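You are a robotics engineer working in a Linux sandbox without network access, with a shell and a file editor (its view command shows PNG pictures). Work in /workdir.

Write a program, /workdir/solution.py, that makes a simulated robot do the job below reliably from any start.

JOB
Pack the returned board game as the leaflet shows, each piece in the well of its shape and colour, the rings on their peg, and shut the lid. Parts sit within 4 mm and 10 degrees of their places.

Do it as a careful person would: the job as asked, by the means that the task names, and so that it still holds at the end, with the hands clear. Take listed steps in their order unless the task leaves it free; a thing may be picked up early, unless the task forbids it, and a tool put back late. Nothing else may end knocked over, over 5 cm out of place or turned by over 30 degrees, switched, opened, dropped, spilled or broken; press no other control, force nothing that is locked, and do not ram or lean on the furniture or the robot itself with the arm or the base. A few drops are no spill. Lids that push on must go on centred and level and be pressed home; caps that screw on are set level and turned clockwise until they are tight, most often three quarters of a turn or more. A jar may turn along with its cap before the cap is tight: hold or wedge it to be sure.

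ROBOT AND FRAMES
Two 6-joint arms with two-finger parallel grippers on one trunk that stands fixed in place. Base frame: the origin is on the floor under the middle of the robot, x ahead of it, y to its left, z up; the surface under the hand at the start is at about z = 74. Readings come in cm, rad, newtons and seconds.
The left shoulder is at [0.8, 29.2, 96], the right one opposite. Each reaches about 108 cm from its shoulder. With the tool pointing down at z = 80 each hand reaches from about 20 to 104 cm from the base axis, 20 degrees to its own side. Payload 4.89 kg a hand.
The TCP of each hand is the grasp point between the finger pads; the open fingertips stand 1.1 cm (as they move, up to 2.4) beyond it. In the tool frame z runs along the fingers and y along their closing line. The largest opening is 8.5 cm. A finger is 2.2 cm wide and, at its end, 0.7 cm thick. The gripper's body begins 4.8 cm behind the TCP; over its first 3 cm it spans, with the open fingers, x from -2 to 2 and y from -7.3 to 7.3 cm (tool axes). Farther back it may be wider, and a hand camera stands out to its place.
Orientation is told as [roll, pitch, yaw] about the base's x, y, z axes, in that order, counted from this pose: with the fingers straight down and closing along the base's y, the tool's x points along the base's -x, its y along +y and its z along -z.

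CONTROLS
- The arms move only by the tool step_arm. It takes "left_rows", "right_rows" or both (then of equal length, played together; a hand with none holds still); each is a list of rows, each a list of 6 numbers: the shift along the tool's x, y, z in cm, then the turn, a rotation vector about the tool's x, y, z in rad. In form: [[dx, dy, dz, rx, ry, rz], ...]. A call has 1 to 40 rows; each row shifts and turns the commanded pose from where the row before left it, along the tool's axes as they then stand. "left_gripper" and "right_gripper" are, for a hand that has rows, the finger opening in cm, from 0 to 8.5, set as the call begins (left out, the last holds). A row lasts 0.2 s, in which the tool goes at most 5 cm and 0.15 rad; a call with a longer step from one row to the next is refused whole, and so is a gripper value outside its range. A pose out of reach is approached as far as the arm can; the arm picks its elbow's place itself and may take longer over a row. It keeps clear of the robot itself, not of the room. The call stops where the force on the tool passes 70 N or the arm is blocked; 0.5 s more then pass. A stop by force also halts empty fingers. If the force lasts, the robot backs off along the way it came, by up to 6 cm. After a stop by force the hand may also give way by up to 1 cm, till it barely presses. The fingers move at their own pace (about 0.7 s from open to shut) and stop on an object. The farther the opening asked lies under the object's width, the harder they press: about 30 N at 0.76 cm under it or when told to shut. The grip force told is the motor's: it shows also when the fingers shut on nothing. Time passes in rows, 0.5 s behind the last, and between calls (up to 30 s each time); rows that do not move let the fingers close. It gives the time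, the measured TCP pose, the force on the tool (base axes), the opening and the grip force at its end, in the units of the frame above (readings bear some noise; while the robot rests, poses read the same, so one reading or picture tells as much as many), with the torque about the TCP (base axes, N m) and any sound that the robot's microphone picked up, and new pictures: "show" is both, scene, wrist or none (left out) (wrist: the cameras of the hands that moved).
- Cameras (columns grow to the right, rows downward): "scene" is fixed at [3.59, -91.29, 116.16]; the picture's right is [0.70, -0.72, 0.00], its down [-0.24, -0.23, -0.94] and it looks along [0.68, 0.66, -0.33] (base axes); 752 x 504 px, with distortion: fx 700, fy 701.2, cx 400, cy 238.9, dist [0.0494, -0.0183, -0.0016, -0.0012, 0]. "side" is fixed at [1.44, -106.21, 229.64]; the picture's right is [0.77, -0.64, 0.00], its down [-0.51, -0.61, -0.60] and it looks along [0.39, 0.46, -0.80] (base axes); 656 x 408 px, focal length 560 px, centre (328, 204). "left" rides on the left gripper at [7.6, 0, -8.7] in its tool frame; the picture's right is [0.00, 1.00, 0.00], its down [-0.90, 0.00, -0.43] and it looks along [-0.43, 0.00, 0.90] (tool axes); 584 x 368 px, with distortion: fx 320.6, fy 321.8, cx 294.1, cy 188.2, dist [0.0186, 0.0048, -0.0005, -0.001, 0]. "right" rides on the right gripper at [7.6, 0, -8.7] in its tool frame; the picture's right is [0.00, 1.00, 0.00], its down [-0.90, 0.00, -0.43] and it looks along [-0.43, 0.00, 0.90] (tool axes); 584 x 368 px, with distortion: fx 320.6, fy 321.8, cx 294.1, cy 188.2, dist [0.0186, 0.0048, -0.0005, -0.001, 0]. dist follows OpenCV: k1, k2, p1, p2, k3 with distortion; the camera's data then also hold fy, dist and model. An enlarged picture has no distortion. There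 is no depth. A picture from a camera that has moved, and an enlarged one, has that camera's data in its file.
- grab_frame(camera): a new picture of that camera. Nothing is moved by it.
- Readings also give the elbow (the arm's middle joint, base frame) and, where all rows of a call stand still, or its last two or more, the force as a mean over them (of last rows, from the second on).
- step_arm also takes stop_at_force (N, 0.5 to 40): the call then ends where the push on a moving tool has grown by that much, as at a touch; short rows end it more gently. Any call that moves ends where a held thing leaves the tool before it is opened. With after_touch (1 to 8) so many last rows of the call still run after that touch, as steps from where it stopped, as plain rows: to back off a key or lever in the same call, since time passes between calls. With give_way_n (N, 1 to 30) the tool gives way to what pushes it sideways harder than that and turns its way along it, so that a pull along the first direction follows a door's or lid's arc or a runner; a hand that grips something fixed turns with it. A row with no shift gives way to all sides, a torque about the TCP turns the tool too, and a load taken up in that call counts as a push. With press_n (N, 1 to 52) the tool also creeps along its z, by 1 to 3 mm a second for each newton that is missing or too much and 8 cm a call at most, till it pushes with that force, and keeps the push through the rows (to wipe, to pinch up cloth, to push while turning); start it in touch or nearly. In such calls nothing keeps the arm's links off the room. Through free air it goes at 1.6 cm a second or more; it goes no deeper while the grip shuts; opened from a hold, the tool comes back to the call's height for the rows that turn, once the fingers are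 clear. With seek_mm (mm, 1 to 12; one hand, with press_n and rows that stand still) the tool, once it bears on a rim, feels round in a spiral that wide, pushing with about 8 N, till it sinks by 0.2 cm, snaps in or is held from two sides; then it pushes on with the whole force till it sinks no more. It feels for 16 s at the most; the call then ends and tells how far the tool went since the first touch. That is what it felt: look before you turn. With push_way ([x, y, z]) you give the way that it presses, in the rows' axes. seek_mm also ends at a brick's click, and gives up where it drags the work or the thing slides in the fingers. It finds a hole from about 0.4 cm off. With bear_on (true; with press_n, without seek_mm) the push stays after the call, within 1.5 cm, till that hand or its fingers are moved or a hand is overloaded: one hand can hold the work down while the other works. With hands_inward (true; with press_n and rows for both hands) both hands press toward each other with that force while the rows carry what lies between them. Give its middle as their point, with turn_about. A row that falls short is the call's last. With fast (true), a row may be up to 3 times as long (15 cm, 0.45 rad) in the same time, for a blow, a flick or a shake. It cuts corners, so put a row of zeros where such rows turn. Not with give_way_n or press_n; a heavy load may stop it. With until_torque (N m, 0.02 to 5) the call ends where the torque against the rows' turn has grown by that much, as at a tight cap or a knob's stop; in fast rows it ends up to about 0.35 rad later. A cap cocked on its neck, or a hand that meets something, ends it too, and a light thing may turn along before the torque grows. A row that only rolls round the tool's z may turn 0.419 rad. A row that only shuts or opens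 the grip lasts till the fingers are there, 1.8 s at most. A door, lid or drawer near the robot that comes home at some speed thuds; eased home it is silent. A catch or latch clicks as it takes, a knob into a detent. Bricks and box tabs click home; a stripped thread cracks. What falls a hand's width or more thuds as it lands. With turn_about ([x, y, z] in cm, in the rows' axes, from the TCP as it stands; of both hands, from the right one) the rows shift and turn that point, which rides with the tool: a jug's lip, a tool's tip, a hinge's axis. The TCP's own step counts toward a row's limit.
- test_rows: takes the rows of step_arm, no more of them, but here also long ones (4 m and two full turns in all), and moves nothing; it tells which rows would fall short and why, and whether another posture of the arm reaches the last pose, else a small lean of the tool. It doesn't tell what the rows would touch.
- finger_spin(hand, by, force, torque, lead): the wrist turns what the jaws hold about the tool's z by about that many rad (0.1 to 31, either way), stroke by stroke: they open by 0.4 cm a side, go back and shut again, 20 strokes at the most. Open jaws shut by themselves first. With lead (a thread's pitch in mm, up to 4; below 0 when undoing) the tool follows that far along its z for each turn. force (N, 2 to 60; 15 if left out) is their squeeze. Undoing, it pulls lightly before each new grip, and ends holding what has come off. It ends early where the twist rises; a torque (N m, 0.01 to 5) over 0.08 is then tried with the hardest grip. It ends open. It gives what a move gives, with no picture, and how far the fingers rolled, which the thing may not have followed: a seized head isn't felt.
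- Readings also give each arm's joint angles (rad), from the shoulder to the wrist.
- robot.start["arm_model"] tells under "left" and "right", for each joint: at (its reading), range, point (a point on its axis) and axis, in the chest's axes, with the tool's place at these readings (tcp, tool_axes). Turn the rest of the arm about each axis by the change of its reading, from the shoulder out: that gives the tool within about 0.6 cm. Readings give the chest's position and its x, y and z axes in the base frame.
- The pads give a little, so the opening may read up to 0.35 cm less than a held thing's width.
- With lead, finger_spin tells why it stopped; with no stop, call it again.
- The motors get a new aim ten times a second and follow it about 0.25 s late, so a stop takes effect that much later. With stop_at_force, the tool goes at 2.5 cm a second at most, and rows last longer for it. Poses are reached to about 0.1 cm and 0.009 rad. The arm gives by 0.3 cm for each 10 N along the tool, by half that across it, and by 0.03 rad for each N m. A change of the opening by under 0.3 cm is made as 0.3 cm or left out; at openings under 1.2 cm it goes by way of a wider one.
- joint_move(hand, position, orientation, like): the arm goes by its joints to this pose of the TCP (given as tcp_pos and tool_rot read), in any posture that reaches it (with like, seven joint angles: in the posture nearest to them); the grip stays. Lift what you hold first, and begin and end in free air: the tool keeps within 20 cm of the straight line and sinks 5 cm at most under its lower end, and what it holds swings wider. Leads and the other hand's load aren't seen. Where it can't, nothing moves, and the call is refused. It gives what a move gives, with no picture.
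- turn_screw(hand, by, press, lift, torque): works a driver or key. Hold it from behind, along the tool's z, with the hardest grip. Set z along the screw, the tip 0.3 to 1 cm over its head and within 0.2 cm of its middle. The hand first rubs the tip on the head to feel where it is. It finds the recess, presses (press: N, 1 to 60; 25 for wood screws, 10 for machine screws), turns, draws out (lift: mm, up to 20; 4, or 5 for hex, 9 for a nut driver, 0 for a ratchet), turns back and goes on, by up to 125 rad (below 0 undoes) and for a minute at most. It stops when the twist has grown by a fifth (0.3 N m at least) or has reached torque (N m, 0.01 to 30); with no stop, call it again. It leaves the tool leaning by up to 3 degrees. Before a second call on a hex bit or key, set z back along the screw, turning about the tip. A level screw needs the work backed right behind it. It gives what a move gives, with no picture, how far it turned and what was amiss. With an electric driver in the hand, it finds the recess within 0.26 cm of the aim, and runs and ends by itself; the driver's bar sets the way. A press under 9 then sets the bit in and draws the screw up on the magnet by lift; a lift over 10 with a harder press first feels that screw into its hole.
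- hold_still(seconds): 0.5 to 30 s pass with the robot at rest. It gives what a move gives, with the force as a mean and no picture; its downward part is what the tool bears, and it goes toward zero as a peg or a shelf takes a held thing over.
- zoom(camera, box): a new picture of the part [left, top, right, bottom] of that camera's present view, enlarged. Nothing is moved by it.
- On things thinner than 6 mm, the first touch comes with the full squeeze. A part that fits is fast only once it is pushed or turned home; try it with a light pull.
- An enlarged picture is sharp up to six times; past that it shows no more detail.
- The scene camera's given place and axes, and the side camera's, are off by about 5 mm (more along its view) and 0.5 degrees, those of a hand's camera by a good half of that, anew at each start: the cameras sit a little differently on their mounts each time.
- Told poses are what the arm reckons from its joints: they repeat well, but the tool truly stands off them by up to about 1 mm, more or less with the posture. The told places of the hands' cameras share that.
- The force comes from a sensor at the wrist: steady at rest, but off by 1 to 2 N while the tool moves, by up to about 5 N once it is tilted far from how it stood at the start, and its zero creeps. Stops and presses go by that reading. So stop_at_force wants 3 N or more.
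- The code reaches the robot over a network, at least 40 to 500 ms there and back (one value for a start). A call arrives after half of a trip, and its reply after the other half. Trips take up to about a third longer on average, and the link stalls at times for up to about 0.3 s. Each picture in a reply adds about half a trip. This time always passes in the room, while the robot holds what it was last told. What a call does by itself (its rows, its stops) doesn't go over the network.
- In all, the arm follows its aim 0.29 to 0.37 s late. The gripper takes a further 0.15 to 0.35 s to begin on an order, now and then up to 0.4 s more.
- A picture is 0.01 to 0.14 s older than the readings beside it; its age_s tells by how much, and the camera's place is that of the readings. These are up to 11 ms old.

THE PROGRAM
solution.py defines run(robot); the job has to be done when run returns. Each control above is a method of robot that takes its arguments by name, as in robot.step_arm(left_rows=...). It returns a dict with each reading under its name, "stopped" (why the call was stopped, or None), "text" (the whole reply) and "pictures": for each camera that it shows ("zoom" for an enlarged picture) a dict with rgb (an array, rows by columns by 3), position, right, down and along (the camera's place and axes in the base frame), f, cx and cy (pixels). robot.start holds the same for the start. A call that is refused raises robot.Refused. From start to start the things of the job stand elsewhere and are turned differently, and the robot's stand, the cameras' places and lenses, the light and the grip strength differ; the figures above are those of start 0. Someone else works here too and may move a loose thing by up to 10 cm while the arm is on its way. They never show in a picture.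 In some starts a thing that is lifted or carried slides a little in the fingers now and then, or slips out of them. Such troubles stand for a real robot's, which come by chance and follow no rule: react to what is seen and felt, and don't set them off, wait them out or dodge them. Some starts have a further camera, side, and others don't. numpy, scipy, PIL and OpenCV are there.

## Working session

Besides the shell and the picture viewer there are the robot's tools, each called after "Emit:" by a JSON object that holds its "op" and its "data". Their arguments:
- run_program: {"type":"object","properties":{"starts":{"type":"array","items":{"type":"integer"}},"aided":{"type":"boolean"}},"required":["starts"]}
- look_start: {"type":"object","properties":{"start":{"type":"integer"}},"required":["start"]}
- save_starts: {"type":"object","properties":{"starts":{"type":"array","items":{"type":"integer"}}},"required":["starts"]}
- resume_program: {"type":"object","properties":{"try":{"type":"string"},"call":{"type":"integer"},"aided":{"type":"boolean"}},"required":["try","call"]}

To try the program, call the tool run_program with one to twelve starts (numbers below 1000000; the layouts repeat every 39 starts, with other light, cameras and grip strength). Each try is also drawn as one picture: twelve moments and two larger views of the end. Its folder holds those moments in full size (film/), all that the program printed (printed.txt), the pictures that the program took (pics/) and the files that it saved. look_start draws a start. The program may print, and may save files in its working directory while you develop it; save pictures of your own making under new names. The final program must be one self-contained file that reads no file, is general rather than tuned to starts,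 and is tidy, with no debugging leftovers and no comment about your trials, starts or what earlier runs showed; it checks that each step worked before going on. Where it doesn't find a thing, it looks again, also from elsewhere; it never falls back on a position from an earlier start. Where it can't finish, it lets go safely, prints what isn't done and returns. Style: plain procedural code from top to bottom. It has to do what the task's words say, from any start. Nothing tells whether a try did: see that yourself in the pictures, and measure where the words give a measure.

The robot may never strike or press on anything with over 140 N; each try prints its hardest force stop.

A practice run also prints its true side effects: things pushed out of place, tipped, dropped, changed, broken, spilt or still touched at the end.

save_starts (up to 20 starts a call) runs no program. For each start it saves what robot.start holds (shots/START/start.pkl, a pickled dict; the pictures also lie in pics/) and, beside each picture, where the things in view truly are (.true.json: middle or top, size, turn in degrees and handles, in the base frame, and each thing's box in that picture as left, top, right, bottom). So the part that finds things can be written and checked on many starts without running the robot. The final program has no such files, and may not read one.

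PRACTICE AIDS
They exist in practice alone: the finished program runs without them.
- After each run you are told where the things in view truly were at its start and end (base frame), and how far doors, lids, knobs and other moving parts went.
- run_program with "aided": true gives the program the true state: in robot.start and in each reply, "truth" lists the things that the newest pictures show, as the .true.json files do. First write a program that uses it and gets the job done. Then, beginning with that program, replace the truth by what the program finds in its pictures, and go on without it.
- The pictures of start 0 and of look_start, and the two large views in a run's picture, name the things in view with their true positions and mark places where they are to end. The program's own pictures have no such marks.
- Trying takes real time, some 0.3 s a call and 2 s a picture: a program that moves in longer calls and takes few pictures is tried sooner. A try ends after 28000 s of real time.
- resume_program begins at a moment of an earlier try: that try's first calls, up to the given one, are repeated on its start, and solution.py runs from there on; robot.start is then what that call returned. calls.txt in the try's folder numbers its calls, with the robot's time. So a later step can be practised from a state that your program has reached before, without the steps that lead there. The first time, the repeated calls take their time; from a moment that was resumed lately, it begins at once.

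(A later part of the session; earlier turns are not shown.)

View /workdir/runs/019_start11/film.png

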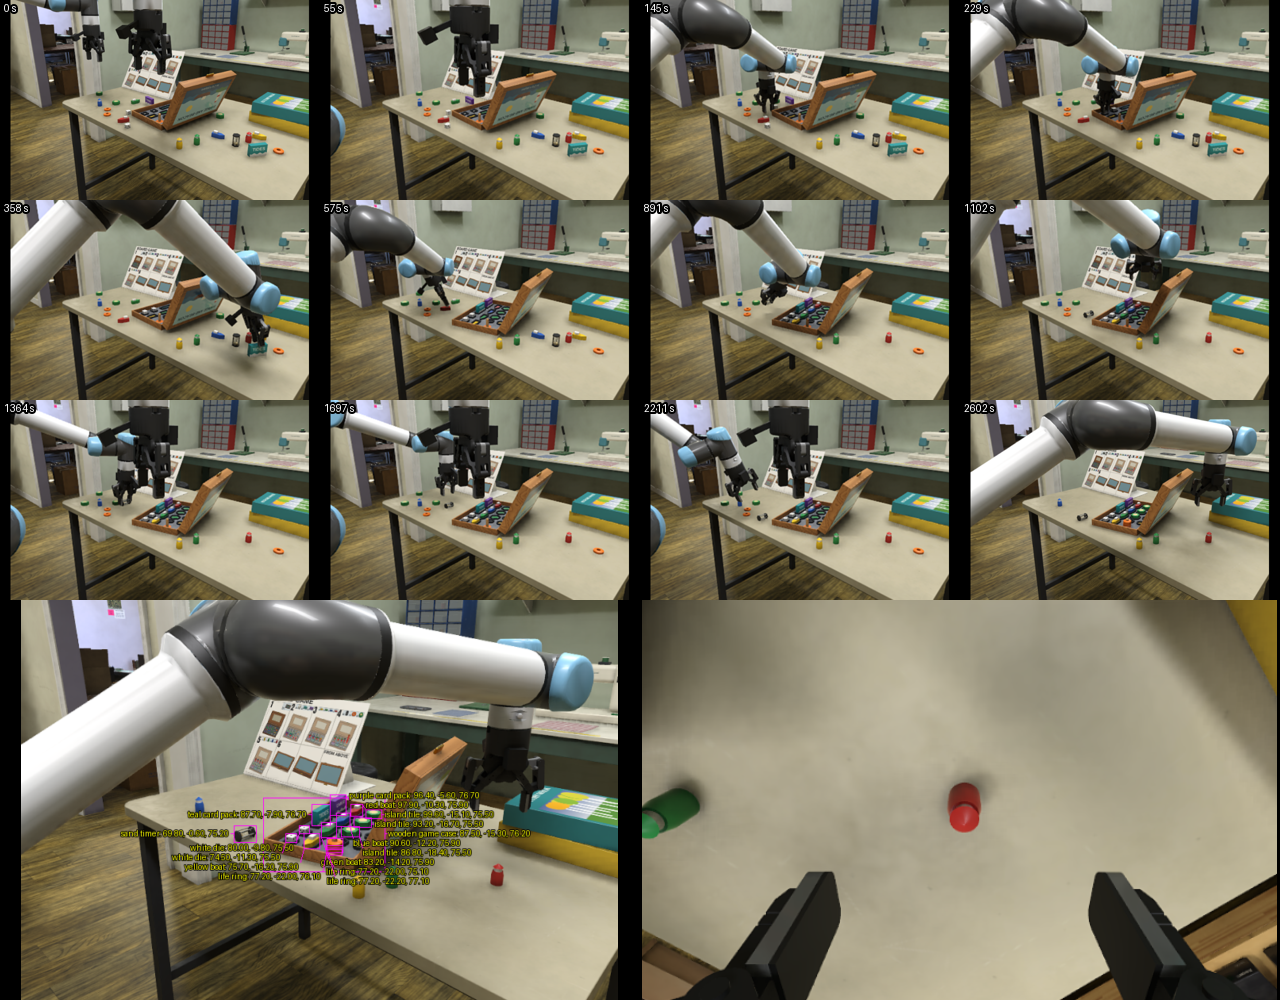

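```bash
cd /workdir && cat src/p5.py src/p7.py
```

```text
# ---------------------------------------------------------------- planning

ROOMY, SNUG = 1.2, 0.5
PAD = grid(np.linspace(-1.1, 1.1, 23), [0], np.linspace(-3.7, 0, 38))


def grasps(T, pinches, level=None):
    """The ways to take a thing in this pose: the tool's pose in the thing's frame, the width, and a cost.

    Given the level of its middle, the thing is taken to lie awkwardly, and slighter grips are tried as well.
    """
    found = []
    for (line, width, point, depth, cost), flip in itertools.product(pinches, (1, -1)):
        y = flip * T[:3, :3] @ line
        points = apply(T, [point] if upright(T) else np.unique([point, [*point[:2], level]], axis=0)[::-1])
        for pitch in np.radians(np.arange(-64, 65, 8)) if abs(y[2]) < 0.45 else ():
            R = frame(y, Rotation.from_rotvec(y * pitch).apply(unit(y * y[2] - UP)), (0, 0, 0))
            pad = apply(R, PAD)
            low = pad[:, 2].min()
            bites = [(np.r_[pad[pad[:, 2] < low + 1.3 * depth, :2].mean(0), low + depth], 0)] if upright(T) else []
            if level:
                offsets = grid((-0.55, 0, 0.55), (0.35, 0.75)) + state["dice"].uniform(-1, 1, (6, 2)) * [0.25, 0.15]
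                bites += [(apply(R, (x, 0, -z)), 2 + abs(x) - 1.5 * z) for x, z in offsets]
            found += [(inv(T) @ shifted(R, spot - bite - tip(width) * R[:3, 2]), width,
                       cost + more + n + 3 * pitch ** 2 + 8 * y[2] ** 2)
                      for n, spot in enumerate(points) for bite, more in bites]
    return found


def stroke_costs(hand, tools, openings, lifts, bodies):
    """The cost of coming straight down to each tool pose from the end of its lift; infinite where it can't be done."""
    costs, lifts = np.zeros(len(tools)), np.broadcast_to(lifts, (len(tools), 3))
    for opening in np.unique(openings):
        chosen = np.flatnonzero(openings == opening)
        _, first, same = np.unique(tools[chosen].round(2) + 0.0, axis=0, return_index=True, return_inverse=True)
        poses, ways = tools[chosen[first]], lifts[chosen[first]]
        gaps = np.where(clearance(hand, poses, opening, bodies) > 0.05, 2.0, -1.0)
        for share, wanted in ((0.09, 0), (1, 0.35), (0.33, 0.1), (0.66, 0.1)):
            live = gaps > 0.1
            between = poses[live]
            between[:, :3, 3] += share * ways[live]
            gaps[live] = gaps[live].clip(max=clearance(hand, between, opening, bodies) - wanted)
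        sight = unit(poses[:, :3, :3] @ [-7.6, 0, 11])
        cost = 4 * (0.6 - gaps).clip(0) + 1.2 * (3 - links(hand, poses)[1]).clip(0) + 6 * (sight[:, 2] + 0.62).clip(0)
        costs[chosen] = np.where(gaps > 0.1, cost, np.inf)[same.ravel()]
    return costs


def free_hands():
    return [hand for hand in HANDS if hand not in state["lid holders"]]


def picks(piece):
    """The ways in which the free hands can take the piece up: straight up, else back along the leaning tool."""
    form = SHAPES[piece["kind"]]
    options = grasps(piece["pose"], form["pinches"], None if standing(piece) else form["middle"][2])
    found = []
    for hand in free_hands() if options else ():
        tools = piece["pose"] @ np.array([grasp for grasp, _, _ in options])
        widths = np.array([width for _, width, _ in options]).round(1)
        rise, bodies = CARRY - foot(piece, piece["pose"]), obstacles(hand)
        shuts = np.zeros(len(tools), bool)
        for width in np.unique(widths):
            shuts[widths == width] = clearance(hand, tools[widths == width], width, obstacles(hand, piece)) > 0.05
        costs, lifts, openings = np.full(len(tools), np.inf), np.zeros((len(tools), 3)), widths.copy()
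        for room, slant in itertools.product((ROOMY, SNUG), (0, 1)):
            left = shuts & (costs == np.inf)
            lifts[left], openings[left] = rise * (UP - slant * tools[left, :3, 2] * [1.5, 1.5, 0]), widths[left] + room
            costs[left] = slant + 3 * (ROOMY - room) + stroke_costs(
                hand, tools[left], openings[left].round(1), lifts[left], bodies)
        costs += 0.008 * span(stances_of(hand, tool(hand)[None]), stances_of(hand, tools))
        costs += 0.7 * state["tries"] * state["dice"].random(len(costs))
        found += [{"hand": hand, "grasp": grasp, "width": width, "opening": round(opening, 1), "lift": lift, "cost": cost + own}
                  for cost, lift, opening, (grasp, width, own) in zip(costs, lifts, openings, options) if cost < np.inf]
    return found


def raised(piece, T):
    return shifted(T, UP * (CARRY - foot(piece, T)))


def transfer(piece, options, goals):
    """The best of the picks with which the piece can be carried to one of the goal poses; None if none can."""
    plans = []
    for hand in HANDS:
        pairs = [{**option, "goal": goal} for option in options if option["hand"] == hand for goal in goals
                 if goal[2] @ option["grasp"][:, 2] < -0.35]
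        if pairs:
            pairs = pairs if len(pairs) < 12000 else state["dice"].permutation(pairs)[:12000]
            starts = np.array([piece["pose"] @ pair["grasp"] for pair in pairs])
            ends = np.array([pair["goal"] @ pair["grasp"] for pair in pairs])
            openings = np.array([pair["width"] + SNUG for pair in pairs]).round(1)
            costs = stroke_costs(hand, ends, openings, UP * (CARRY - foot(piece, goals[0])), obstacles(hand, piece))
            costs += 0.015 * span(stances_of(hand, starts), stances_of(hand, ends))
            plans += [{**pair, "cost": pair["cost"] + cost} for cost, pair in zip(costs, pairs) if cost < np.inf]
    plans.sort(key=lambda plan: plan["cost"])
    for plan in plans[:1] + plans[4:20:10]:
        hand, grasp = plan["hand"], plan["grasp"]
        start, end = shifted(piece["pose"], plan["lift"]) @ grasp, raised(piece, plan["goal"]) @ grasp
        load = apply(inv(grasp), SHAPES[piece["kind"]]["whole"]["corners"])
        plan["way"] = route(hand, start, end, round(plan["width"], 1), obstacles(hand, piece), load)
        if plan["way"]:
            return plan
    return None


def free_spots(piece):
    """Places on the table with room round them, the handiest first."""
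    spots = state["cells"][~state["unseen"] & (outside(state["top"], state["cells"]) < -5)] - UP
    shadows = [solid(prism(body["corners"][:, :2], TABLE - 9, TABLE + 9))
               for body in things(piece) + case_bodies(TRAY[:1]) + [placed(LID_BODIES[0], lid_pose(state["open"]))]]
    room = np.min([outside(body, spots) for body in shadows], 0)
    reach = np.max([norm(spots[:, :2] - [6, 42 * side(hand)], axis=1) for hand in HANDS], 0)
    costs = 4 * (7 - room).clip(0) + 0.2 * norm(spots - piece["pose"][:3, 3], axis=1) + 0.6 * (reach - 82).clip(0)
    chosen = []
    for spot in spots[np.argsort(costs)][room[np.argsort(costs)] > 4]:
        if all(norm(spot - taken) > 7 for taken in chosen):
            chosen.append(spot)
    return chosen[:14]


def supposing(changes, question):
    """The answer to a question about a scene that is changed so."""
    real = dict(state)
    state.update(changes)
    answer = question()
    state.update(real)
    return answer


def relay(piece, options, place):
    """A transfer to a free spot on the table, from where the piece can be taken on to the place, if one is given.

    It is set upright if that can be done. Else it is laid on its side, or just brought out of the case.
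    """
    spots, yaws = free_spots(piece) if options else [], [pose(turn=yaw * UP) for yaw in np.arange(12) * np.pi / 6]
    for spot in spots:
        plan = transfer(piece, options, [shifted(T, spot) for T in yaws])
        if plan:
            moved = {**piece, "pose": plan["goal"]}
            pieces = [moved if known is piece else known for known in state["pieces"]]
            if not place or supposing({"pieces": pieces, "lid": state["open"], "lid holders": {}},
                                      lambda: transfer(moved, picks(moved), seats(place))):
                return plan
    form = SHAPES[piece["kind"]]
    lying = [T @ turn for T in rest_poses(piece["kind"], True)[::2] if abs(T[2, 2]) < 0.5 for turn in form["turns"][:6]]
    as_it_is = [T @ shifted(piece["pose"], -middle_of(piece) * [1, 1, 0] - UP * foot(piece, piece["pose"])) for T in yaws]
    for goals in [lying] * (not upright(piece["pose"])) + [as_it_is] * int(over_case(middle_of(piece))):
        for spot in spots[:4]:
            plan = transfer(piece, options, [shifted(T, spot) for T in goals])
            if plan:
                return plan
    return None


# ---------------------------------------------------------------- handling the pieces

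def holding(hand):
    return state["reading"][hand + "_gripper_force"] > 6 and opening_of(hand) > 0.6


def feel(hand, goal, step, force=5):
    """Go straight to the goal in short rows, till the tool touches something. Tells whether the way was free."""
    a, b = stances_of(hand, np.array([tool(hand), goal]))
    return play_rows(hand, tools_at(np.linspace(a, b, int(span(a, b) / step) + 2)[1:]), stop_at_force=force)


def release(hand, opening):
    """Open the fingers, and rise to the height for carrying."""
    piece, state["load"][hand] = state["load"][hand], None
    del piece["grasp"]
    set_fingers(hand, opening)
    glide(hand, shifted(tool(hand), UP * max(0, CARRY - foot(piece, piece["pose"]))), 2)


def lose(hand):
    """The load has left the fingers: let it come to rest, and look where it went."""
    piece = state["load"][hand]
    print(f"The {piece['colour']} {piece['kind']} slipped out of the fingers.")
    print("   at", piece["pose"][:3, 3].round(1), apply(inv(state["case"]), piece["pose"][:3, 3]).round(1), state["reading"]["time_s"])  # DEV
    release(hand, opening_of(hand) + SNUG)
    state["reading"] = state["robot"].hold_still(seconds=4)
    examine_again(piece, [picture(hand)])


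def take(piece, plan):
    """Have a close look at the piece, and take it up if the plan still suits. Tells whether it was gripped."""
    hand, grasp, width, opening = plan["hand"], plan["grasp"], plan["width"], plan["opening"]
    kind, planned = piece["kind"], piece["pose"]
    if not upright(planned) and piece["scale"] < EXAMINED:
        examine_again(piece)
        return False
    if not go(hand, shifted(planned, plan["lift"]) @ grasp, opening):
        print("   no way", state["reading"]["stopped"])  # DEV
        return False
    view = picture(hand)
    seen = any(piece is fresh for fresh in notice(view)) and standing(piece)
    if piece["score"]:
        T, support = fit_piece([view], piece, (0.3, 0.3, 0, 0, 0, 0.15) if standing(piece) else (0.2, 0.2, 0.02, 0.02, 0.02, 0.05))
        print("   fit", round(support, 2), seen, round(apart(T, piece["pose"])[0], 2))  # DEV
        if support > 0.5:
            piece["pose"] = T
        elif not seen and (standing(piece) or state["tries"] % 2):
            examine_again(piece, [view])
    shift, turn = apart(planned, piece["pose"])
    print("   take", hand, planned[:2, 3].round(1), round(piece["score"], 2), round(shift, 2), round(turn, 2), round(np.degrees(np.arccos(min(1, -tool(hand)[2, 2])))), round(plan["cost"], 1))  # DEV
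    goal, above = piece["pose"] @ grasp, shifted(piece["pose"], plan["lift"]) @ grasp
    if (not piece["score"] or piece["kind"] != kind or shift > 1 or turn > 0.25
            or clearance(hand, goal[None], opening, obstacles(hand))[0] < -0.1):
        return False
    glide(hand, above)
    if feel(hand, shifted(goal, 1.8 * unit(plan["lift"])), 0.5) and feel(hand, goal, 0.3):
        if apart(tool(hand), goal)[0] > 0.15:
            print("   off", (tool(hand) - goal)[:3, 3].round(2), links(hand, goal[None])[1].round(1))  # DEV
            feel(hand, goal, 0.1)
        set_fingers(hand, width - 0.6)
    if not holding(hand) or abs(opening_of(hand) - width) > 0.35:
        print("   bad grip", str(state["reading"]["stopped"])[:30], state["reading"][hand + "_opening"], state["reading"][hand + "_gripper_force"], (tool(hand) - goal)[:3, 3].round(2))  # DEV
        set_fingers(hand, opening)
        glide(hand, above)
        if not standing(piece) or state["tries"] > 1:
            examine_again(piece)
        return False
    piece["grasp"], piece["place"], state["load"][hand] = inv(piece["pose"]) @ tool(hand), None, piece
    glide(hand, above, 2)
    return True


def inspect_load(hand):
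    """See how the load sits in the fingers, and where the case is."""
    piece, view = state["load"][hand], picture(hand)
    marks, centred = piece_marks(piece["kind"], lid_bodies()), inv(piece["grasp"])
    centred[1, 3] = 0
    best, _, support = refine([view], tool(hand) @ centred, marks, (0.2, 0.06, 0.02, 0, 0.005, 0.01),
                              (0.25, 0.15, 0.1), tool(hand))
    unmoved, ways = support, (0, -1, 1) if support < 0.7 else (0,)
    for sag, x, pitch in grid((0.3, 0.7, 0, 1.1, -0.4), ways, ways) * [1, 0.4, 0.2]:
        start = shifted(tool(hand), -sag * UP) @ pose((x, 0, 0), (0, pitch, 0)) @ centred
        T, _, share = refine([view], start, marks, (0.2, 0.06, 0.15, 0, 0.06, 0.01), (0.25, 0.15, 0.1), tool(hand))
        shift, turn = apart(inv(T) @ tool(hand), inv(centred))
        if share - 0.8 * turn > max(support, unmoved + (0.08 if shift > 0.33 else 0.25)):
            best, support = T, share - 0.8 * turn
    d = inv(tool(hand)) @ best @ inv(centred)  # DEV
    print("   load", round(unmoved, 2), round(support, 2), d[:3, 3].round(2), turn_of(d).round(2))  # DEV
    if support > 0.4:
        piece["pose"], piece["grasp"] = best, inv(best) @ tool(hand)
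    follow_case(view)


def insert(hand, seat, attempt):
    """Lower the load into its well or onto the peg. Tells whether it is felt to be home; else it is raised again."""
    piece = state["load"][hand]
    grasp, ring = piece["grasp"], piece["kind"] == "ring"
    entry = (PEG_TOP if ring else RIM) - seat[2, 3]
    aside = 0.12 * polygon(3, 1)[attempt % 3] * (attempt > 1)
    deep_enough = entry - 0.8 if ring else 0.58 if attempt else 0.4

    def lower(height, step):
        goal = shifted(state["case"] @ seat, (*aside, height)) @ piece["grasp"]
        return feel(hand, goal, step, 4) and holding(hand)

    def error():
        return (inv(state["case"] @ seat) @ piece["pose"])[:3, 3]

    if lower(entry + 1.1, 0.5):
        inspect_load(hand)
        shift, turn = apart(grasp, piece["grasp"])
        if (shift < 0.6 and turn < 0.12 and not state["case lost"]
                and lower(entry + 0.6, 0.15) and lower(entry + 0.3, 0.15)):
            print("   entry", error().round(2))  # DEV
            lower(-0.5, 0.15)
            for _ in range(3):
                if ring and holding(hand) and 0.45 < error()[2] < deep_enough:
                    lower(-0.5, 0.15)
            print("   down", str(state["reading"]["stopped"])[:17], error().round(2))  # DEV
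            if holding(hand) and error()[2] < deep_enough and norm(error()[:2]) < 0.7:
                return True
    if holding(hand):
        glide(hand, raised(piece, piece["pose"]) @ piece["grasp"], 2)
    return False


def check_seat(piece, views):
    """Make sure that the piece is in its place; if the views don't show it clearly, have a closer look."""
    T, support = fit_piece(views, piece, IN_WELL * ([1, 1, 0.2, 0.3, 0.3, 1] if len(views) == 1 else 1))
    print("   seated", round(support, 2), (inv(piece["pose"]) @ T)[:3, 3].round(2), piece["kind"])  # DEV
    support *= sits_in(piece["place"], T)
    if support < SHAPES[piece["kind"]]["sure"] and not examine_again(piece, views) and support > 0.4:
        print("   kept")  # DEV
        state["pieces"].append({**piece, "pose": state["case"] @ piece["place"]["pose"]})


def deliver(plan, place):
    """Carry the load to the plan's goal, which is its place or a spot on the table, and set it down there."""
    hand = plan["hand"]
    piece = state["load"][hand]
    homeward = sits_in(place, plan["goal"])
    for attempt in range(9):
        if holding(hand):
            go(hand, raised(piece, plan["goal"]) @ piece["grasp"])
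        if not holding(hand):
            return lose(hand)
        inspect_load(hand)
        held = [{**plan, "grasp": grasp, "lift": 0 * UP, "cost": cost}
                for grasp, cost in ((piece["grasp"], 0), (plan["grasp"], 9)) if apart(grasp, piece["grasp"])[0] < 0.4]
        again = transfer(piece, held, seats(place) if homeward else [plan["goal"]])
        homeward = homeward and again is not None and attempt < 5 and not state["case lost"]
        if not (again and (homeward or not over_case(again["goal"][:3, 3]))):
            again = relay(piece, held, place) or relay(piece, held, None)
            if not again:
                break
        plan = again
        above = raised(piece, plan["goal"]) @ piece["grasp"]
        if apart(above, tool(hand))[0] > 4 or apart(above, tool(hand))[1] > 0.4 or not glide(hand, above):
            continue
        if not homeward:
            feel(hand, shifted(plan["goal"], UP) @ piece["grasp"], 0.5)
            feel(hand, shifted(plan["goal"], -1.5 * UP) @ piece["grasp"], 0.15, 4)
            if not holding(hand):
                return lose(hand)
            print("   relayed", piece["pose"][:3, 3].round(1), round(plan["goal"][2, 2], 1))  # DEV
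            piece["pose"], piece["scale"] = plan["goal"], 1
            release(hand, plan["width"] + SNUG)
            return standing(piece) or examine_again(piece)
        seat = inv(state["case"]) @ plan["goal"]
        if insert(hand, seat, attempt):
            piece["place"], piece["pose"] = place, state["case"] @ seat
            release(hand, plan["width"] + SNUG)
            view = picture(hand)
            follow_case(view)
            return check_seat(piece, [view])
    print("STUCK")  # DEV
    feel(hand, shifted(tool(hand), (TABLE - foot(piece, piece["pose"])) * UP), 0.3, 4)
    release(hand, plan["width"] + SNUG)
    return examine_again(piece)


def best_plan(place):
    """A piece for this place, and the plan to put it there or else on a handier spot."""
    options = [(piece, picks(piece)) for piece in loose(place)]
    plans = [(piece, transfer(piece, ways, seats(place))) for piece, ways in options]
    if not any(plan for _, plan in plans):
        plans = [(piece, relay(piece, ways, place)) for piece, ways in options]
    return min((pair for pair in plans if pair[1]), default=(None, None),
               key=lambda pair: pair[1]["cost"] - 10 * min(pair[0]["score"], 0.6))
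```

```bash
cd /workdir && grep -n "black sand timer" runs/019_start11/dev.txt | head; awk '/^black sand timer/{f=1} f' runs/019_start11/dev.txt | grep -v "  case " | cut -c1-160 | head -120
```

```text
171:black sand timer 773.3
176:The black sand timer slipped out of the fingers.
331:The black sand timer slipped out of the fingers.
black sand timer 773.3
  [picture at call 279, t 785.2]
   fit 0.66 False 0.03
   take right [ 83.8 -51. ] 0.52 0.03 0.01 0 1.2
  <call 286: stopped in row 12 (right hand): the held thing left the tool; the commanded pose is now th>
The black sand timer slipped out of the fingers.
   at [ 68.6 -34.4  80.5] [23.2 13.5  6.5] 802.4
  [picture at call 290, t 811.7]
  [picture at call 292, t 818.5]
  [picture at call 295, t 830.2]
  [picture at call 297, t 835.6]
   sand [4.6 6.5]
   examine sand timer black 4 0.54 [17.7 23.5  1.2] 90
  [picture at call 299, t 845.9]
  [picture at call 301, t 850.7]
   sand [13.5  7.5]
   examine sand timer black 6 0.56 [17.7 23.5  1.2] 90
  [picture at call 303, t 864.7]
   fit 0.85 False 0.05
   take right [ 74.5 -43.1] 0.56 0.05 0.03 40 8.2
  [picture at call 312, t 888.9]
   load 0.3 0.3 [ 0.03  0.01 -0.  ] [-0. -0.  0.]
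   relayed [71.9  0.  75.2] 0.0
  [picture at call 319, t 904.6]
  [picture at call 321, t 911.3]
  [picture at call 323, t 920.3]
   sand [18.  17.9]
   examine sand timer black 3 0.3 [ 19.3 -29.8   2.5] 26
  [picture at call 326, t 939.2]
   search sand timer [74.  0. 75.] 150 right
  [picture at call 328, t 943.4]
   search sand timer [82. 22. 75.] 150 right
  [picture at call 330, t 948.2]
   search sand timer [104.  -4.  75.] 150 right
   search sand timer [ 80. -30.  75.] 150 None
   search sand timer [ 88. -28.  75.] 150 None
  [picture at call 332, t 956.7]
   search sand timer [ 72. -32.  75.] 150 right
   search sand timer [108.   0.  75.] 150 None
   search sand timer [ 96. -26.  75.] 150 None
  [picture at call 336, t 979.3]
   search sand timer [106. -16.  75.] 150 left
   search sand timer [102.  26.  75.] 136 None
   search sand timer [104. -24.  75.] 132 None
  [picture at call 340, t 1001.5]
   search sand timer [104. -32.  75.] 123 right
   search sand timer [102.  34.  75.] 79 None
   search sand timer [126.   2.  75.] 78 None
   search sand timer [126.  10.  75.] 70 None
   search sand timer [126.  18.  75.] 62 None
   no plan []
   behind 0 23 (np.float64(11.564554497652784), 'right', array([ 1.  , 19.5 ,  0.96,  0.35, -1.  ]))
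  [picture at call 345, t 1033.6]
   ajar 0.83 0.14
  [picture at call 348, t 1046.5]
   search sand timer [ 80. -30.  75.] 109 None
   search sand timer [ 88. -28.  75.] 101 None
   search sand timer [106.   0.  75.] 97 None
   search sand timer [ 96. -26.  75.] 93 None
   search sand timer [102.  26.  75.] 87 None
   search sand timer [104. -24.  75.] 83 None
   search sand timer [102.  34.  75.] 79 None
   search sand timer [126.   2.  75.] 78 None
   search sand timer [126.  10.  75.] 70 None
   search sand timer [126.  18.  75.] 62 None
  [picture at call 351, t 1063.2]
   search sand timer [128. -12.  75.] 54 left
   search sand timer [126.  26.  75.] 53 None
   search sand timer [126.  34.  75.] 45 None
   search sand timer [124.  42.  75.] 36 None
   search sand timer [128. -42.  75.] 33 None
   search sand timer [ 86. -68.  75.] 32 None
  [picture at call 357, t 1102.7]
   raised 115.3 114.7 1.0
   search sand timer [ 80. -30.  75.] 109 None
   search sand timer [ 88. -28.  75.] 101 None
   search sand timer [106.   0.  75.] 96 None
   search sand timer [ 96. -26.  75.] 92 None
   search sand timer [102.  26.  75.] 86 None
   search sand timer [104. -24.  75.] 82 None
   search sand timer [102.  34.  75.] 78 None
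   search sand timer [126.   2.  75.] 77 None
   search sand timer [126.  10.  75.] 69 None
   search sand timer [126.  18.  75.] 61 None
   search sand timer [126.  26.  75.] 53 None
   search sand timer [126.  34.  75.] 45 None
   search sand timer [124.  42.  75.] 36 None
  [picture at call 360, t 1111.2]
   search sand timer [128. -42.  75.] 33 right
  [picture at call 362, t 1118.3]
   search sand timer [ 86. -68.  75.] 32 right
   no plan []
  [picture at call 365, t 1127.5]
  [picture at call 367, t 1132.2]
  [picture at call 371, t 1152.0]
   sand [1.6 6.8]
   examine sand timer black 3 0.54 [  9.2 -18.1   1.1] 90
  [picture at call 374, t 1170.4]
  [picture at call 376, t 1177.8]
   sand [ 5.1 14.3]
   examine sand timer black 5 0.51 [  9.3 -18.3   1.2] 91
  [picture at call 379, t 1199.8]
   fit 0.7 False 0.16
   take right [71.7  0.2] 0.51 0.16 0.01 1 5.2
  [picture at call 386, t 1213.4]
   load 0.38 0.38 [ 0.02  0.   -0.  ] [-0. -0. -0.]
   relayed [69.8 -0.  75.2] 0.0
  [picture at call 393, t 1229.4]
  [picture at call 395, t 1234.1]
  [picture at call 397, t 1240.7]
   sand [ 3.7 10.7]
   examine sand timer black 3 0.49 [ 11.  -18.7   1.2] 90
  [picture at call 399, t 1248.8]
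  [picture at call 401, t 1257.8]
   sand [17.2  5.1]
   examine sand timer black 5 0.51 [ 11.  -18.6   1.1] 90
  [picture at call 404, t 1279.6]
   fit 0.7 False 0.16
   take left [69.8 -0.1] 0.51 0.16 0.06 8 5.2
  [picture at call 411, t 1294.5]
```

```bash
cd /workdir && grep -l "examine sand timer.* \(8[5-9]\|9[0-5]\)$" runs/*/dev.txt; grep -n -A3 '"sand timer": shape' src_v*/p2.py | cut -c1-200; cat off.py; cat src/p4b.py src/p6.py
```

```text
runs/016_start16/dev.txt
runs/016_start20/dev.txt
runs/019_start11/dev.txt
src_v1/p2.py:30:    "sand timer": shape(TIMER, [prism(TIMER, 0, 0.5), prism(TIMER, 3.9, 4.4)], 6,
src_v1/p2.py-31-                        [(a, 2.42, (0, 0, 3.9), 1.2, 0) for a in (30, 90, 150)],
src_v1/p2.py-32-                        bevel=0.05, coloured=[prism(TIMER, 4.2, 4.4)], tumbles=[90]),
src_v1/p2.py-33-    "ring": shape(polygon(24, 1.75), [lathe((1.76, 0), (1.76, 0.6), (1.0, 1.0))], 24,
--
src_v2/p2.py:40:    "sand timer": shape(TIMER, [prism(TIMER, 0, 0.5), prism(TIMER, 3.9, 4.4)], "D6",
src_v2/p2.py-41-                        [(a, 2.42, (0, 0, 3.9), 1.2, 0) for a in (30, 90, 150)], endwise=[(4.4, (0, 0, 2.2))],
src_v2/p2.py-42-                        bevel=0.05, coloured=[prism(TIMER, 4.2, 4.4)], bare=prism(TIMER, 0.49, 3.91), tumbles=[90]),
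src_v2/p2.py-43-    "ring": shape(polygon(24, 1.75), [lathe((1.76, 0), (1.76, 0.6), (1.0, 1.0))], "C24",
--
src_v3/p2.py:43:    "sand timer": shape(TIMER, [prism(TIMER, 0, 0.5), prism(TIMER, 3.9, 4.4)], "D6",
src_v3/p2.py-44-                        [(a, 2.42, (0, 0, 3.9), 1.2, 0) for a in (30, 90, 150)], endwise=[(4.4, (0, 0, 2.2))],
src_v3/p2.py-45-                        bevel=0.05, coloured=[prism(TIMER, 4.2, 4.4)], bare=prism(TIMER, 0.49, 3.91), tumbles=[90],
src_v3/p2.py-46-                        rods=[prism(polygon(8, 0.12) + corner, 0.5, 3.9) for corner in polygon(6, 1.17)], sure=0.55),
--
src_v4/p2.py:43:    "sand timer": shape(TIMER, [prism(TIMER, 0, 0.5), prism(TIMER, 3.9, 4.4)], "D6",
src_v4/p2.py-44-                        [(a, 2.42, (0, 0, 3.9), 1.2, 0) for a in (30, 90, 150)], endwise=[(4.4, (0, 0, 2.2))],
src_v4/p2.py-45-                        bevel=0.05, coloured=[prism(TIMER, 4.2, 4.4)], bare=prism(TIMER, 0.49, 3.91), tumbles=[90],
src_v4/p2.py-46-                        rods=[prism(polygon(8, 0.12) + corner, 0.5, 3.9) for corner in polygon(6, 1.17)], sure=0.55),
import sys,glob,time
from logs import *
from mont import mont
from truth import truth
for f in sorted(glob.glob('/workdir/src/p*.py')): exec(compile(open(f).read(),f,'exec'))
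np.set_printoptions(precision=2,suppress=True,linewidth=200)
KIND={'die':'die','pack':'card pack','boat':'boat','timer':'sand timer','ring':'ring','tile':'island'}
def true_pieces(s):
    out=[]
    for t in truth(s%39):
        w=t['name'].split(); T=pose([*t['centre'][:2],74],[0,0,np.radians(t['yaw'])])
        if w[-1]=='case': case=T; continue
        k=KIND[w[-1]]; out.append(dict(kind=k,colour={'ring':'orange','island':'green','sand timer':'black'}.get(k,w[0]),pose=T))
    return case,out
def survey_views(d):
    state.update(mount={h:np.eye(4) for h in HANDS},scenery=[],pieces=[]); state['lid holders']={}; V=[]
    for c,p,r in pics(d):
        state['reading']=r; V.append(view_of(p,c))
    state['tint']={h:table_tint([v for v in V if v['hand']==h]) for h in HANDS}
    return V
S12=[1, 2, 6, 7, 9, 11, 17, 23, 30, 33, 34, 38]
def draw_body(im,v,b,col=(255,0,255),k=1):
    h=cv2.convexHull(np.float32(project(v,b['corners']))); cv2.polylines(im,[np.int32(((h+.5)*k-.5)*16)],True,col,1,cv2.LINE_AA,4)
def draw_pts(im,v,Q,col=(0,0,255),k=1):
    for q in project(v,Q): cv2.circle(im,tuple(np.int32(((q+.5)*k-.5)*16)),14,col,-1,cv2.LINE_AA,4)
def bgr(v,k=1): return cv2.resize(np.ascontiguousarray(v['lens']['rgb'][...,::-1]),None,fx=k,fy=k,interpolation=cv2.INTER_CUBIC)
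class _R: pass
def restore(d,call,cache={}):
    if d not in cache: cache[d]=load(d),pickle.load(open(f'/workdir/runs/{d}/states.pkl','rb'))
    (start,log),S=cache[d]; state.clear(); state.update(pickle.loads(S[call])); r=log[call][2]; state['reading']=r; state.setdefault('lid holders',{}); state.setdefault('tries',0); state.setdefault('dice',np.random.default_rng(0))
    state['robot']=_R(); state['robot'].start=start
    for p in state['pieces']:
        if p['place']: p['place']=[q for q in PLACES if np.allclose(q['pose'],p['place']['pose'])][0]
    h=list(r['pictures'])[0]; return view_of(r['pictures'][h],h)
def drawn(v,k=2,case=True):
    im=bgr(v,k)
    if case and 'case' in state:
        m=case_marks(v,state['case'])
        if len(m): draw_pts(im,v,apply(state['case'],m[:,:3]),(0,255,255),k)
    for p in state['pieces']:
        m=piece_marks(p['kind'],[])(v,p['pose'])
        if len(m): draw_pts(im,v,apply(p['pose'],m[:,:3]),(255,0,255),k)
    return im


def covers(piece=None):
    return things(piece) + lid_bodies() + case_bodies(TRAY[1:])


def evidence(views, colour, cells):
    """For each view and cell, how much speaks for a coloured and for a bare part of an unknown piece of this colour.

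    It runs from -1 to 1, and is 0 out of sight. In the dark case a die shows by its lightness, the timer by its posts.
    """
    alike = [body_of(piece) for piece in state["pieces"] if colour in ("white", "black", piece["colour"])]
    alike += state["scenery"] + case_bodies([solid(prism(grown(outline, 0.1), 0, FLOOR))
                                             for own, outline in WELLS if own == colour])
    if colour in ("red", "orange", "yellow", "black"):
        alike += case_bodies(WALLS + [POST]) + lid_bodies()
    weights = []
    for view in views:
        masks, known = colours(view), painted(view, alike)
        shown, inside = masks[colour], painted(view, case_bodies([solid(prism(INNER, FLOOR, WALL))]))
        if colour == "white":
            shown = np.where(inside, masks["light"], shown)
        if colour == "black":
            shown, known = masks["dark"] | inside & masks["grey"], known | inside
        own = np.where(shown, np.where(known, 0.25, 1), -1)
        bare = inside * (2 * masks["posts"] - 1) if colour == "black" else np.interp(own, [-1, 0.25, 1], [0.3, 0, -1])
        both = sample(np.float32(np.dstack([own, bare])), project(view, cells).reshape(-1, 40, 2)).reshape(-1, 2)
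        weights.append(both.T * in_sight(view, cells, covers()))
    return np.array(weights)


def taken_up(cells):
    """Which cells lie well inside something else, or beyond the table."""
    bodies = case_bodies(WALLS + TRAY[:1]) + lid_bodies() + [body_of(piece) for piece in state["pieces"]]
    taken = (cells[:, 2] < TABLE - 0.2) | (outside(state["top"], cells) > 2)
    for body in bodies:
        near = ((cells > body["corners"].min(0)) & (cells < body["corners"].max(0))).all(1)
        taken[near] |= outside(body, cells[near]) < -0.2
    return taken


def plausible(kind, T):
    """Whether a piece could lie in this pose: on something, and not within another thing."""
    lowered = apply(T, SHAPES[kind]["skin"][:, :3]) - 1.2 * UP
    bearers = case_bodies(WALLS + TRAY + [POST]) + [body_of(piece) for piece in state["pieces"]]
    return ((lowered[:, 2].min() < TABLE or any(outside(body, lowered).min() < 0 for body in bearers))
            and not taken_up(apply(T, [SHAPES[kind]["middle"]]))[0])


def fit_piece(views, piece, spread, reaches=(0.4, 0.25, 0.15)):
    """The pose near the piece's own in which its edges fit the views, and the share of them that fit."""
    T, _, support = refine(views, piece["pose"], piece_marks(piece["kind"], covers(piece)),
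                           spread, reaches, pose(middle_of(piece)))
    return T, support


def settled(kind, T):
    """Of the poses that look the same as T, the most upright; made exact if it stands on the table."""
    T = max((T @ turn for turn in SHAPES[kind]["turns"]), key=lambda P: 10 * P[2, 2] + P[2, 1])
    return pose((*T[:2, 3], TABLE), yaw_of(T) * UP) if T[2, 2] > 0.985 and abs(T[2, 3] - TABLE) < 0.3 else T


def pose_near(views, kind, colour, spot, guesses):
    """The pose, any way up, in which such a piece near this spot explains the views best, and how well."""
    form, dice = SHAPES[kind], state["dice"]
    size, step = np.array([48, 48, 40]), 0.2
    origin = np.r_[spot[:2] - 24 * step, TABLE - 0.6]
    cells = origin + step * grid(*map(np.arange, size))
    weights, taken = evidence(views, colour, cells), taken_up(cells)
    rays = [unit(camera(view)[:3, 3] - spot) for view in views]
    looks = max(2.5, sum(in_sight(view, spot[None])[0] for view in views))

    def merits(middles, turns):
        R = turns.as_matrix()
        points = (form["skin"][:, :3] - form["middle"]) @ R.transpose(0, 2, 1) + middles[:, None]
        index = np.ravel_multi_index(np.moveaxis(np.int32((points - origin) / step + 0.5), -1, 0), size, "clip")
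        return 4 * (sum(((ray @ R) @ form["skin"][:, 3:].T).clip(0) * weight[np.int8(form["bare"]), index]
                        for ray, weight in zip(rays, weights)) / looks - taken[index]).mean(1)

    def merit(T):
        return merits(apply(T, [form["middle"]]), Rotation.from_matrix([T[:3, :3]]))[0]

    middles, turns = spot + 0.6 * dice.normal(size=(3000, 3)), Rotation.from_quat(dice.normal(size=(3000, 4)))
    best = np.argsort(-merits(middles, turns))[:50]
    for spread in np.geomspace(0.5, 0.05, 14):
        steps = spread * dice.normal(size=(50, 20, 6)) * (np.arange(20) > 0)[:, None]
        parents, steps = np.repeat(best, 20), steps.reshape(-1, 6)
        middles, turns = middles[parents] + steps[:, :3], Rotation.from_rotvec(steps[:, 3:]) * turns[parents]
        scores = merits(middles, turns)
        best = 20 * np.arange(50) + scores.reshape(50, 20).argmax(1)
    starts = []
    for n in best[np.argsort(-scores[best])]:
        T = pose(middles[n], turns[n].as_rotvec()) @ pose(-form["middle"])
        if len(starts) < 8 and all(min(apart(T @ turn, known)[1] for turn in form["turns"]) > 0.3 for known in starts):
            starts.append(settled(kind, T))
    below = *middles[scores.argmax(), :2], TABLE + FLOOR * over_case(spot)
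    starts += sorted((shifted(T, below) for T in rest_poses(kind, True)), key=merit)[-3:]
    starts += [T for T in guesses if norm(apply(T, form["middle"]) - spot) < 2]
    fits = [fit_piece(views, {"kind": kind, "pose": T}, (0.25, 0.25, 0.25, 0.12, 0.12, 0.12)) for T in starts]
    T, score = max(((T, (merit(T) + support) / 2 - 0.4 * (not plausible(kind, T))) for T, support in fits),
                   key=lambda pair: pair[1])
    state["fits"] = sorted([(merit(T) + support, support, T) for T, support in fits], key=lambda e: -e[0])  # DEV
    return settled(kind, T), score


def sand_down(views, T):
    """The timer's pose, turned end for end if the views show the sand at its top."""
    purities = np.zeros(2)
    for view, end in itertools.product(views, (0, 1)):
        points = apply(T, prism(polygon(8, 0.4), 0.9 + 2.2 * end, 1.3 + 2.2 * end))
        rgb = sample(view["rgb"], project(view, points)[None]) / state["tint"][view["hand"]]
        hue, purity, _ = cv2.cvtColor(rgb, cv2.COLOR_RGB2HSV)[0].T
        purities[end] += (purity * (abs(hue - 45) < 20) * (purity < 0.65) * in_sight(view, points, covers())).sum()
    print("   sand", purities.round(1))  # DEV
    return T if purities[0] >= purities[1] else T @ pose(4.4 * UP, (np.pi, 0, 0))


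def locate(views, kind, colour, aim, guesses):
    """The best pose for an unknown piece within 20 cm of the aim, on the table or in the case, and how well it fits."""
    cells = np.r_[aim[:2] - 20, TABLE + 0.5] + 0.5 * grid(range(80), range(80), range(10))
    votes = evidence(views, colour, cells).sum(0)
    votes = (votes.max(0) if colour == "black" else votes[0]).clip(0) ** 2 * ~taken_up(cells)
    votes = uniform_filter(votes.reshape(80, 80, 10), 3).ravel() / (1 + norm(cells - aim, axis=1) / 20)
    spots = []
    for _ in range(3):
        spots.append(cells[votes.argmax()])
        votes[norm((cells - spots[-1])[:, :2], axis=1) < 3] = 0
    spots[1:1] = [apply(T, SHAPES[kind]["middle"]) for T in guesses if norm(T[:3, 3] - aim) < 8]
    best = None, -9
    for spot in spots:
        if best[1] < 0.65:
            best = max(best, pose_near(views, kind, colour, spot, guesses), key=lambda pair: pair[1])
    return (sand_down(views, best[0]), best[1]) if kind == "sand timer" else best
# ---------------------------------------------------------------- keeping track of things

EXAMINED = 99  # A piece's scale is that of the picture that it is known from, in pixels a cm.


def picture(hand):
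    play_rows(hand, [tool(hand)], show="wrist")
    return view_of(state["reading"]["pictures"][hand], hand)


def loose(place=None):
    """The known pieces that lie about, or those of them that belong in this place."""
    return [piece for piece in state["pieces"] if piece["place"] is None and "grasp" not in piece
            and (place is None or (piece["kind"], piece["colour"]) == (place["kind"], place["colour"]))]


def filled(place):
    return any(piece["place"] is place for piece in state["pieces"])


def places_for(piece):
    return [place for place in PLACES if not filled(place) and (piece["kind"], piece["colour"]) == (place["kind"], place["colour"])]


def forget(piece):
    """The piece is no longer where it was: the table round there has to be looked over again."""
    state["pieces"] = [kept for kept in state["pieces"] if kept is not piece]
    piece["score"] = 0
    state["last seen"][piece["colour"]] = middle_of(piece)
    state["unseen"] |= norm((state["cells"] - middle_of(piece))[:, :2], axis=1) < 14


def aligned(kind, T, like):
    """Of the poses that look the same as T, the one nearest to like."""
    ways = SHAPES[kind]["ways"]
    turn = inv(T) @ like
    yaw = np.arctan2(turn[1, 0] - turn[0, 1], turn[0, 0] + turn[1, 1])
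    return T @ pose(turn=(yaw - (wrap(yaw, 2 * np.pi / ways) if ways < 24 else 0)) * UP)


def plain(view, points):
    """At which of these points the view would show a piece whole and large enough."""
    eye = camera(view)[:3, 3]
    seen = (norm(points - eye, axis=1) < 54) & (unit(eye - points)[:, 2] > 0.45)
    seen[seen] = in_sight(view, points[seen], border=22) if seen.any() else False
    seen[seen] = ~hidden(eye, points[seen], view["screens"], 0.4)
    for bodies, slack in ((lid_bodies() + state["scenery"], 1.3), (case_bodies(WALLS), 0.5)):
        for chosen, more in ((seen & over_case(points), 0), (seen & ~over_case(points), slack)):
            seen[chosen] = ~hidden(eye, points[chosen], bodies, more)
    return seen


def coloured_share(view, piece):
    """How much of the spot where the piece should show has its colour."""
    corners = apply(piece["pose"], SHAPES[piece["kind"]]["coloured"][-1])
    points = (corners + corners.mean(0)) / 2
    return sample(np.float32(colours(view)[piece["colour"]]), project(view, points)[None]).mean()


def notice(view):
    """Bring what is known of the loose pieces up to date."""
    wanted = {place["colour"] for place in PLACES if not filled(place)}
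    fresh = []
    for new in sorted((piece for colour in wanted for piece in sightings(view, colour, colour in state["last seen"])),
                      key=lambda piece: -piece["score"]):
        near = [old for old in state["pieces"] if norm(middle_of(old) - middle_of(new)) < 2.4]
        if any(old is piece for old in near for piece in fresh) or any("grasp" in old for old in near):
            continue
        if not near:
            state["pieces"].append(new)
        elif new["score"] * new["scale"] > 0.6 * near[0]["score"] * near[0]["scale"]:
            near[0].update(new, pose=aligned(new["kind"], new["pose"], near[0]["pose"]))
        fresh.append(near[0] if near else new)
    for piece in loose():
        if (not any(piece is seen for seen in fresh) and standing(piece) and plain(view, middle_of(piece)[None])[0]
                and not hidden(camera(view)[:3, 3], middle_of(piece)[None], things(piece), 0.5)[0]
                and coloured_share(view, piece) < 0.25 and fit_piece([view], piece, (0.3, 0.3, 0, 0, 0, 0.15))[1] < 0.5):
            forget(piece)
    state["unseen"] &= ~plain(view, state["cells"])
    return fresh


def move_case(T):
    for piece in state["pieces"]:
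        if piece["place"]:
            piece["pose"] = T @ inv(state["case"]) @ piece["pose"]
    state["case"] = T


def follow_case(view):
    """Fit the case to the view. If the view shows that it is no longer about there, it counts as lost."""
    if len(case_marks(view, state["case"])) < 45:
        return
    T, _, support = refine([view], state["case"], case_marks, (0.3, 0.3, 0, 0, 0, 0.01), (0.5, 0.3, 0.2, 0.12))
    first = support  # DEV
    for x, y, yaw in grid((0, -1.2, 1.2), (0, -1.2, 1.2), (0, -0.07, 0.07)) if support < 0.6 else ():
        moved, _, share = refine([view], state["case"] @ pose((x, y, 0), yaw * UP), case_marks,
                                 (0.8, 0.8, 0, 0, 0, 0.05), (0.8, 0.5, 0.3, 0.2, 0.12))
        if share > max(0.55, support + 0.1):
            T, support = moved, share
    print("   case", len(case_marks(view, T)), round(support, 2), (T - state["case"])[:2, 3].round(2), round(first, 2))  # DEV
    state["case lost"] = support < 0.42
    if not state["case lost"]:
        move_case(T)


def imagined(hand, T):
    """The view that this hand's camera would have from this tool pose, with open fingers."""
    lens = state["robot"].start["pictures"][hand]
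    return {"hand": hand, "lens": lens, "told": T @ EYE, "size": np.array(lens["rgb"].shape[1::-1]),
            "screens": [placed(body, T) for body in gripper(WIDEST)[0]]}


def vantages(aim, points, distances=(28, 38, 48)):
    """Hands and tool poses from which the aim is in plain view; first those that also show most of the points."""
    leans = np.linspace(-0.8, 0.8, 5)
    turned = tools_at(grid([0], [0], [0], leans, leans, np.arange(8) * np.pi / 4))
    tools = np.concatenate([turned] * len(distances))
    tools[:, :3, 3] = aim - np.concatenate([turned[:, :3, :3] @ (EYE[:3, 3] + far * EYE[:3, 2]) for far in distances])
    points = np.vstack([aim, points])
    near = [body_of(piece) for piece in state["pieces"] if norm(middle_of(piece) - aim) < 7]
    found = []
    for hand in free_hands():
        ways = span(stances_of(hand, tool(hand)[None]), stances_of(hand, tools))
        clear = (clearance(hand, tools, WIDEST, obstacles(hand)) > 1.2) & (tools[:, 2, 3] > CARRY + 3)
        for T, way in zip(tools[clear], ways[clear]):
            eye, seen = apply(T, EYE[:3, 3]), plain(imagined(hand, T), points)
            if seen[0]:
                seen &= ~hidden(eye, points, near)
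                found.append((seen.mean() * unit(eye - aim)[2] / (way + 150), hand, T))
    return [(hand, T) for _, hand, T in sorted(found, key=lambda entry: -entry[0])]


def view_from(choices):
    """A picture from one of these vantages, or None."""
    for hand, T in choices[:15:5]:
        if go(hand, T, WIDEST):
            return picture(hand)
    return None


def close_views(aim, points, count, hands=HANDS, before=()):
    """So many pictures of the aim from near by, each from another side and with the hand turned another way."""
    choices = [(hand, T) for hand, T in vantages(aim, points, (24, 31)) if hand in hands]
    views = list(before)
    for _ in range(count):
        for view in views:
            ray = unit(camera(view)[:3, 3] - aim)
            choices = [(hand, T) for hand, T in choices if unit(apply(T, EYE[:3, 3]) - aim) @ ray < 0.93
                       and apart(T @ EYE, camera(view))[1] > 0.7]
        views += filter(None, [view_from(choices)])
    return views[len(before):]


def seek_case():
    """Find the case again from farther off."""
    aim = apply(state["case"], UP)
    views = list(filter(None, [view_from(vantages(aim, apply(state["case"], prism(INNER, 1)), (45,)))]))
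    views += close_views(aim, apply(state["case"], prism(INNER, 1)), 2, before=views)
    old = state["case"]
    find_case(views)
    new, _, support = refine(views, state["case"], case_marks, ON_TABLE, (0.5, 0.3, 0.2, 0.12))
    state["case"], state["case lost"] = old, False
    print("   sought", round(support, 2), (new - old)[:2, 3].round(2))  # DEV
    if support > 0.45:
        move_case(new)


def seats(place):
    """The poses in which a piece sits in this place."""
    ways = SHAPES[place["kind"]]["ways"]
    return [state["case"] @ place["pose"] @ pose(turn=2 * np.pi * n / ways * UP) for n in range(ways)]


def sits_in(place, T):
    """Whether a piece in this pose is home in the place."""
    error = inv(state["case"] @ place["pose"]) @ aligned(place["kind"], T, state["case"])
    length = np.ptp(SHAPES[place["kind"]]["outline"][:, 0])
    return (norm(error[:2, 3]) < 0.38 and abs(error[2, 3]) < 0.28 and norm(turn_of(error)) < 0.18
            and norm(error[2, :2]) < 0.55 / length)


def examine(kind, colour, aim, views=()):
    """Look round the aim from several sides for a piece that may lie any way, on the table or in the case.

    Tells whether it was found; then it is added to the known pieces.
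    """
    piece = {"kind": kind, "colour": colour, "score": 0, "place": None}
    views, aim = list(views), np.r_[aim[:2], TABLE + 2]
    for count, radius in ((3, 7), (2, 1.5)):
        views += close_views(aim, aim + prism(polygon(12, radius), -0.3, 0.7), count, before=views)
        if not views:
            return False
        for view in views[-count:]:
            follow_case(view)
        T, score = locate(views, kind, colour, aim, [state["case"] @ place["pose"] for place in places_for(piece)])
        piece.update(pose=T, score=score)
        print("   examine", kind, colour, len(views), round(float(score), 2), apply(inv(state["case"]), middle_of(piece)).round(1), round(np.degrees(np.arccos(min(1, T[2, 2])))))  # DEV
        if score < 0.35:
            break
        aim = middle_of(piece)
    if score < 0.45:
        return False
    for place in places_for(piece):
        if sits_in(place, T):
            piece.update(place=place, pose=state["case"] @ place["pose"])
    piece["scale"] = 10 if standing(piece) else EXAMINED
    state["pieces"].append(piece)
    return True


def examine_again(piece, views=()):
    forget(piece)
    return examine(piece["kind"], piece["colour"], middle_of(piece), views)


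def search(place):
    """Look over the parts of the table that haven't been seen, till a piece for this place shows."""
    cells = state["cells"]
    solids = state["scenery"] + case_bodies([solid(prism(OUTER, 0, WALL))])
    open_table = np.min([outside(body, cells) for body in solids], 0) > 1
    open_table &= ~hidden(cells.mean(0) + 999 * UP, cells, lid_bodies(), -2)
    start = state["last seen"].get(place["colour"], apply(state["case"], (0, 18, 0)))
    tried = np.zeros(len(cells), bool)
    for _ in range(16):
        points = cells[state["unseen"] & open_table & ~tried]
        if loose(place) or not len(points):
            break
        points = points[np.argsort(norm(points - start, axis=1))][:150]
        view = view_from(vantages(points[0], points))
        print("   search", place["kind"], points[0], len(points), view and view["hand"])  # DEV
        tried |= norm(cells - points[0], axis=1) < (4.5 if view else 7)
        if view:
            notice(view)
    return bool(loose(place))


def overview(shift):
    """Pictures of the whole table from high above, by both hands' cameras."""
    for hand in HANDS:
        glide(hand, shifted(tool(hand), UP * (112 - tool(hand)[2, 3])))
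    glide("right", shifted(home("right"), 6 * UP))
    views = []
    for hand in HANDS:
        s = side(hand)
        for stance in ([62, 4 * s, 112, 0, 0.1, 0], [84, 46 * s, 112, 0.1 * s, 0, -0.9 * s],
                       [66, 40 * s, 112, 0, -0.12, 0], [60, 38 * s, 112, 0, 0.1, 0]):
            glide(hand, shifted(tools_at(stance)[0], (-shift, -shift * s, 0)))
            views.append(picture(hand))
        state["tint"][hand] = table_tint(views[-4:])
        glide(hand, home(hand))
    return views


def survey():
    """Find the case, its lid, the other things and the pieces. Tells whether the case was found."""
    for shift in (0, 6, 3):
        views = overview(shift)
        if find_case(views) > 0.35:
            break
    else:
        return False
    for hand in HANDS:
        calibrate(hand, [view for view in views if view["hand"] == hand])
    state["lid"] = state["open"] = measure_lid(views, np.radians(np.arange(90, 131, 8)))[0]
    state["scenery"], state["top"] = find_scenery(views), find_top(views)
    cells = grid(np.arange(40, 135, 2), np.arange(-90, 90, 2), [TABLE + 1])
    state["cells"] = cells[outside(state["top"], cells) < -1]
    state["unseen"] = np.ones(len(state["cells"]), bool)
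    for hand in HANDS:
        own = [view for view in views if view["hand"] == hand]
        own += close_views(apply(state["case"], (0, -2, 1)), apply(state["case"], prism(INNER, 2)), 3, [hand])
        support = calibrate(hand, own)
        print("calibrated", hand, len(own), round(support, 2), state["mount"][hand][:3, 3].round(2))  # DEV
    for view in views:
        notice(view)
    state["first case"] = state["case"]
    return True
```

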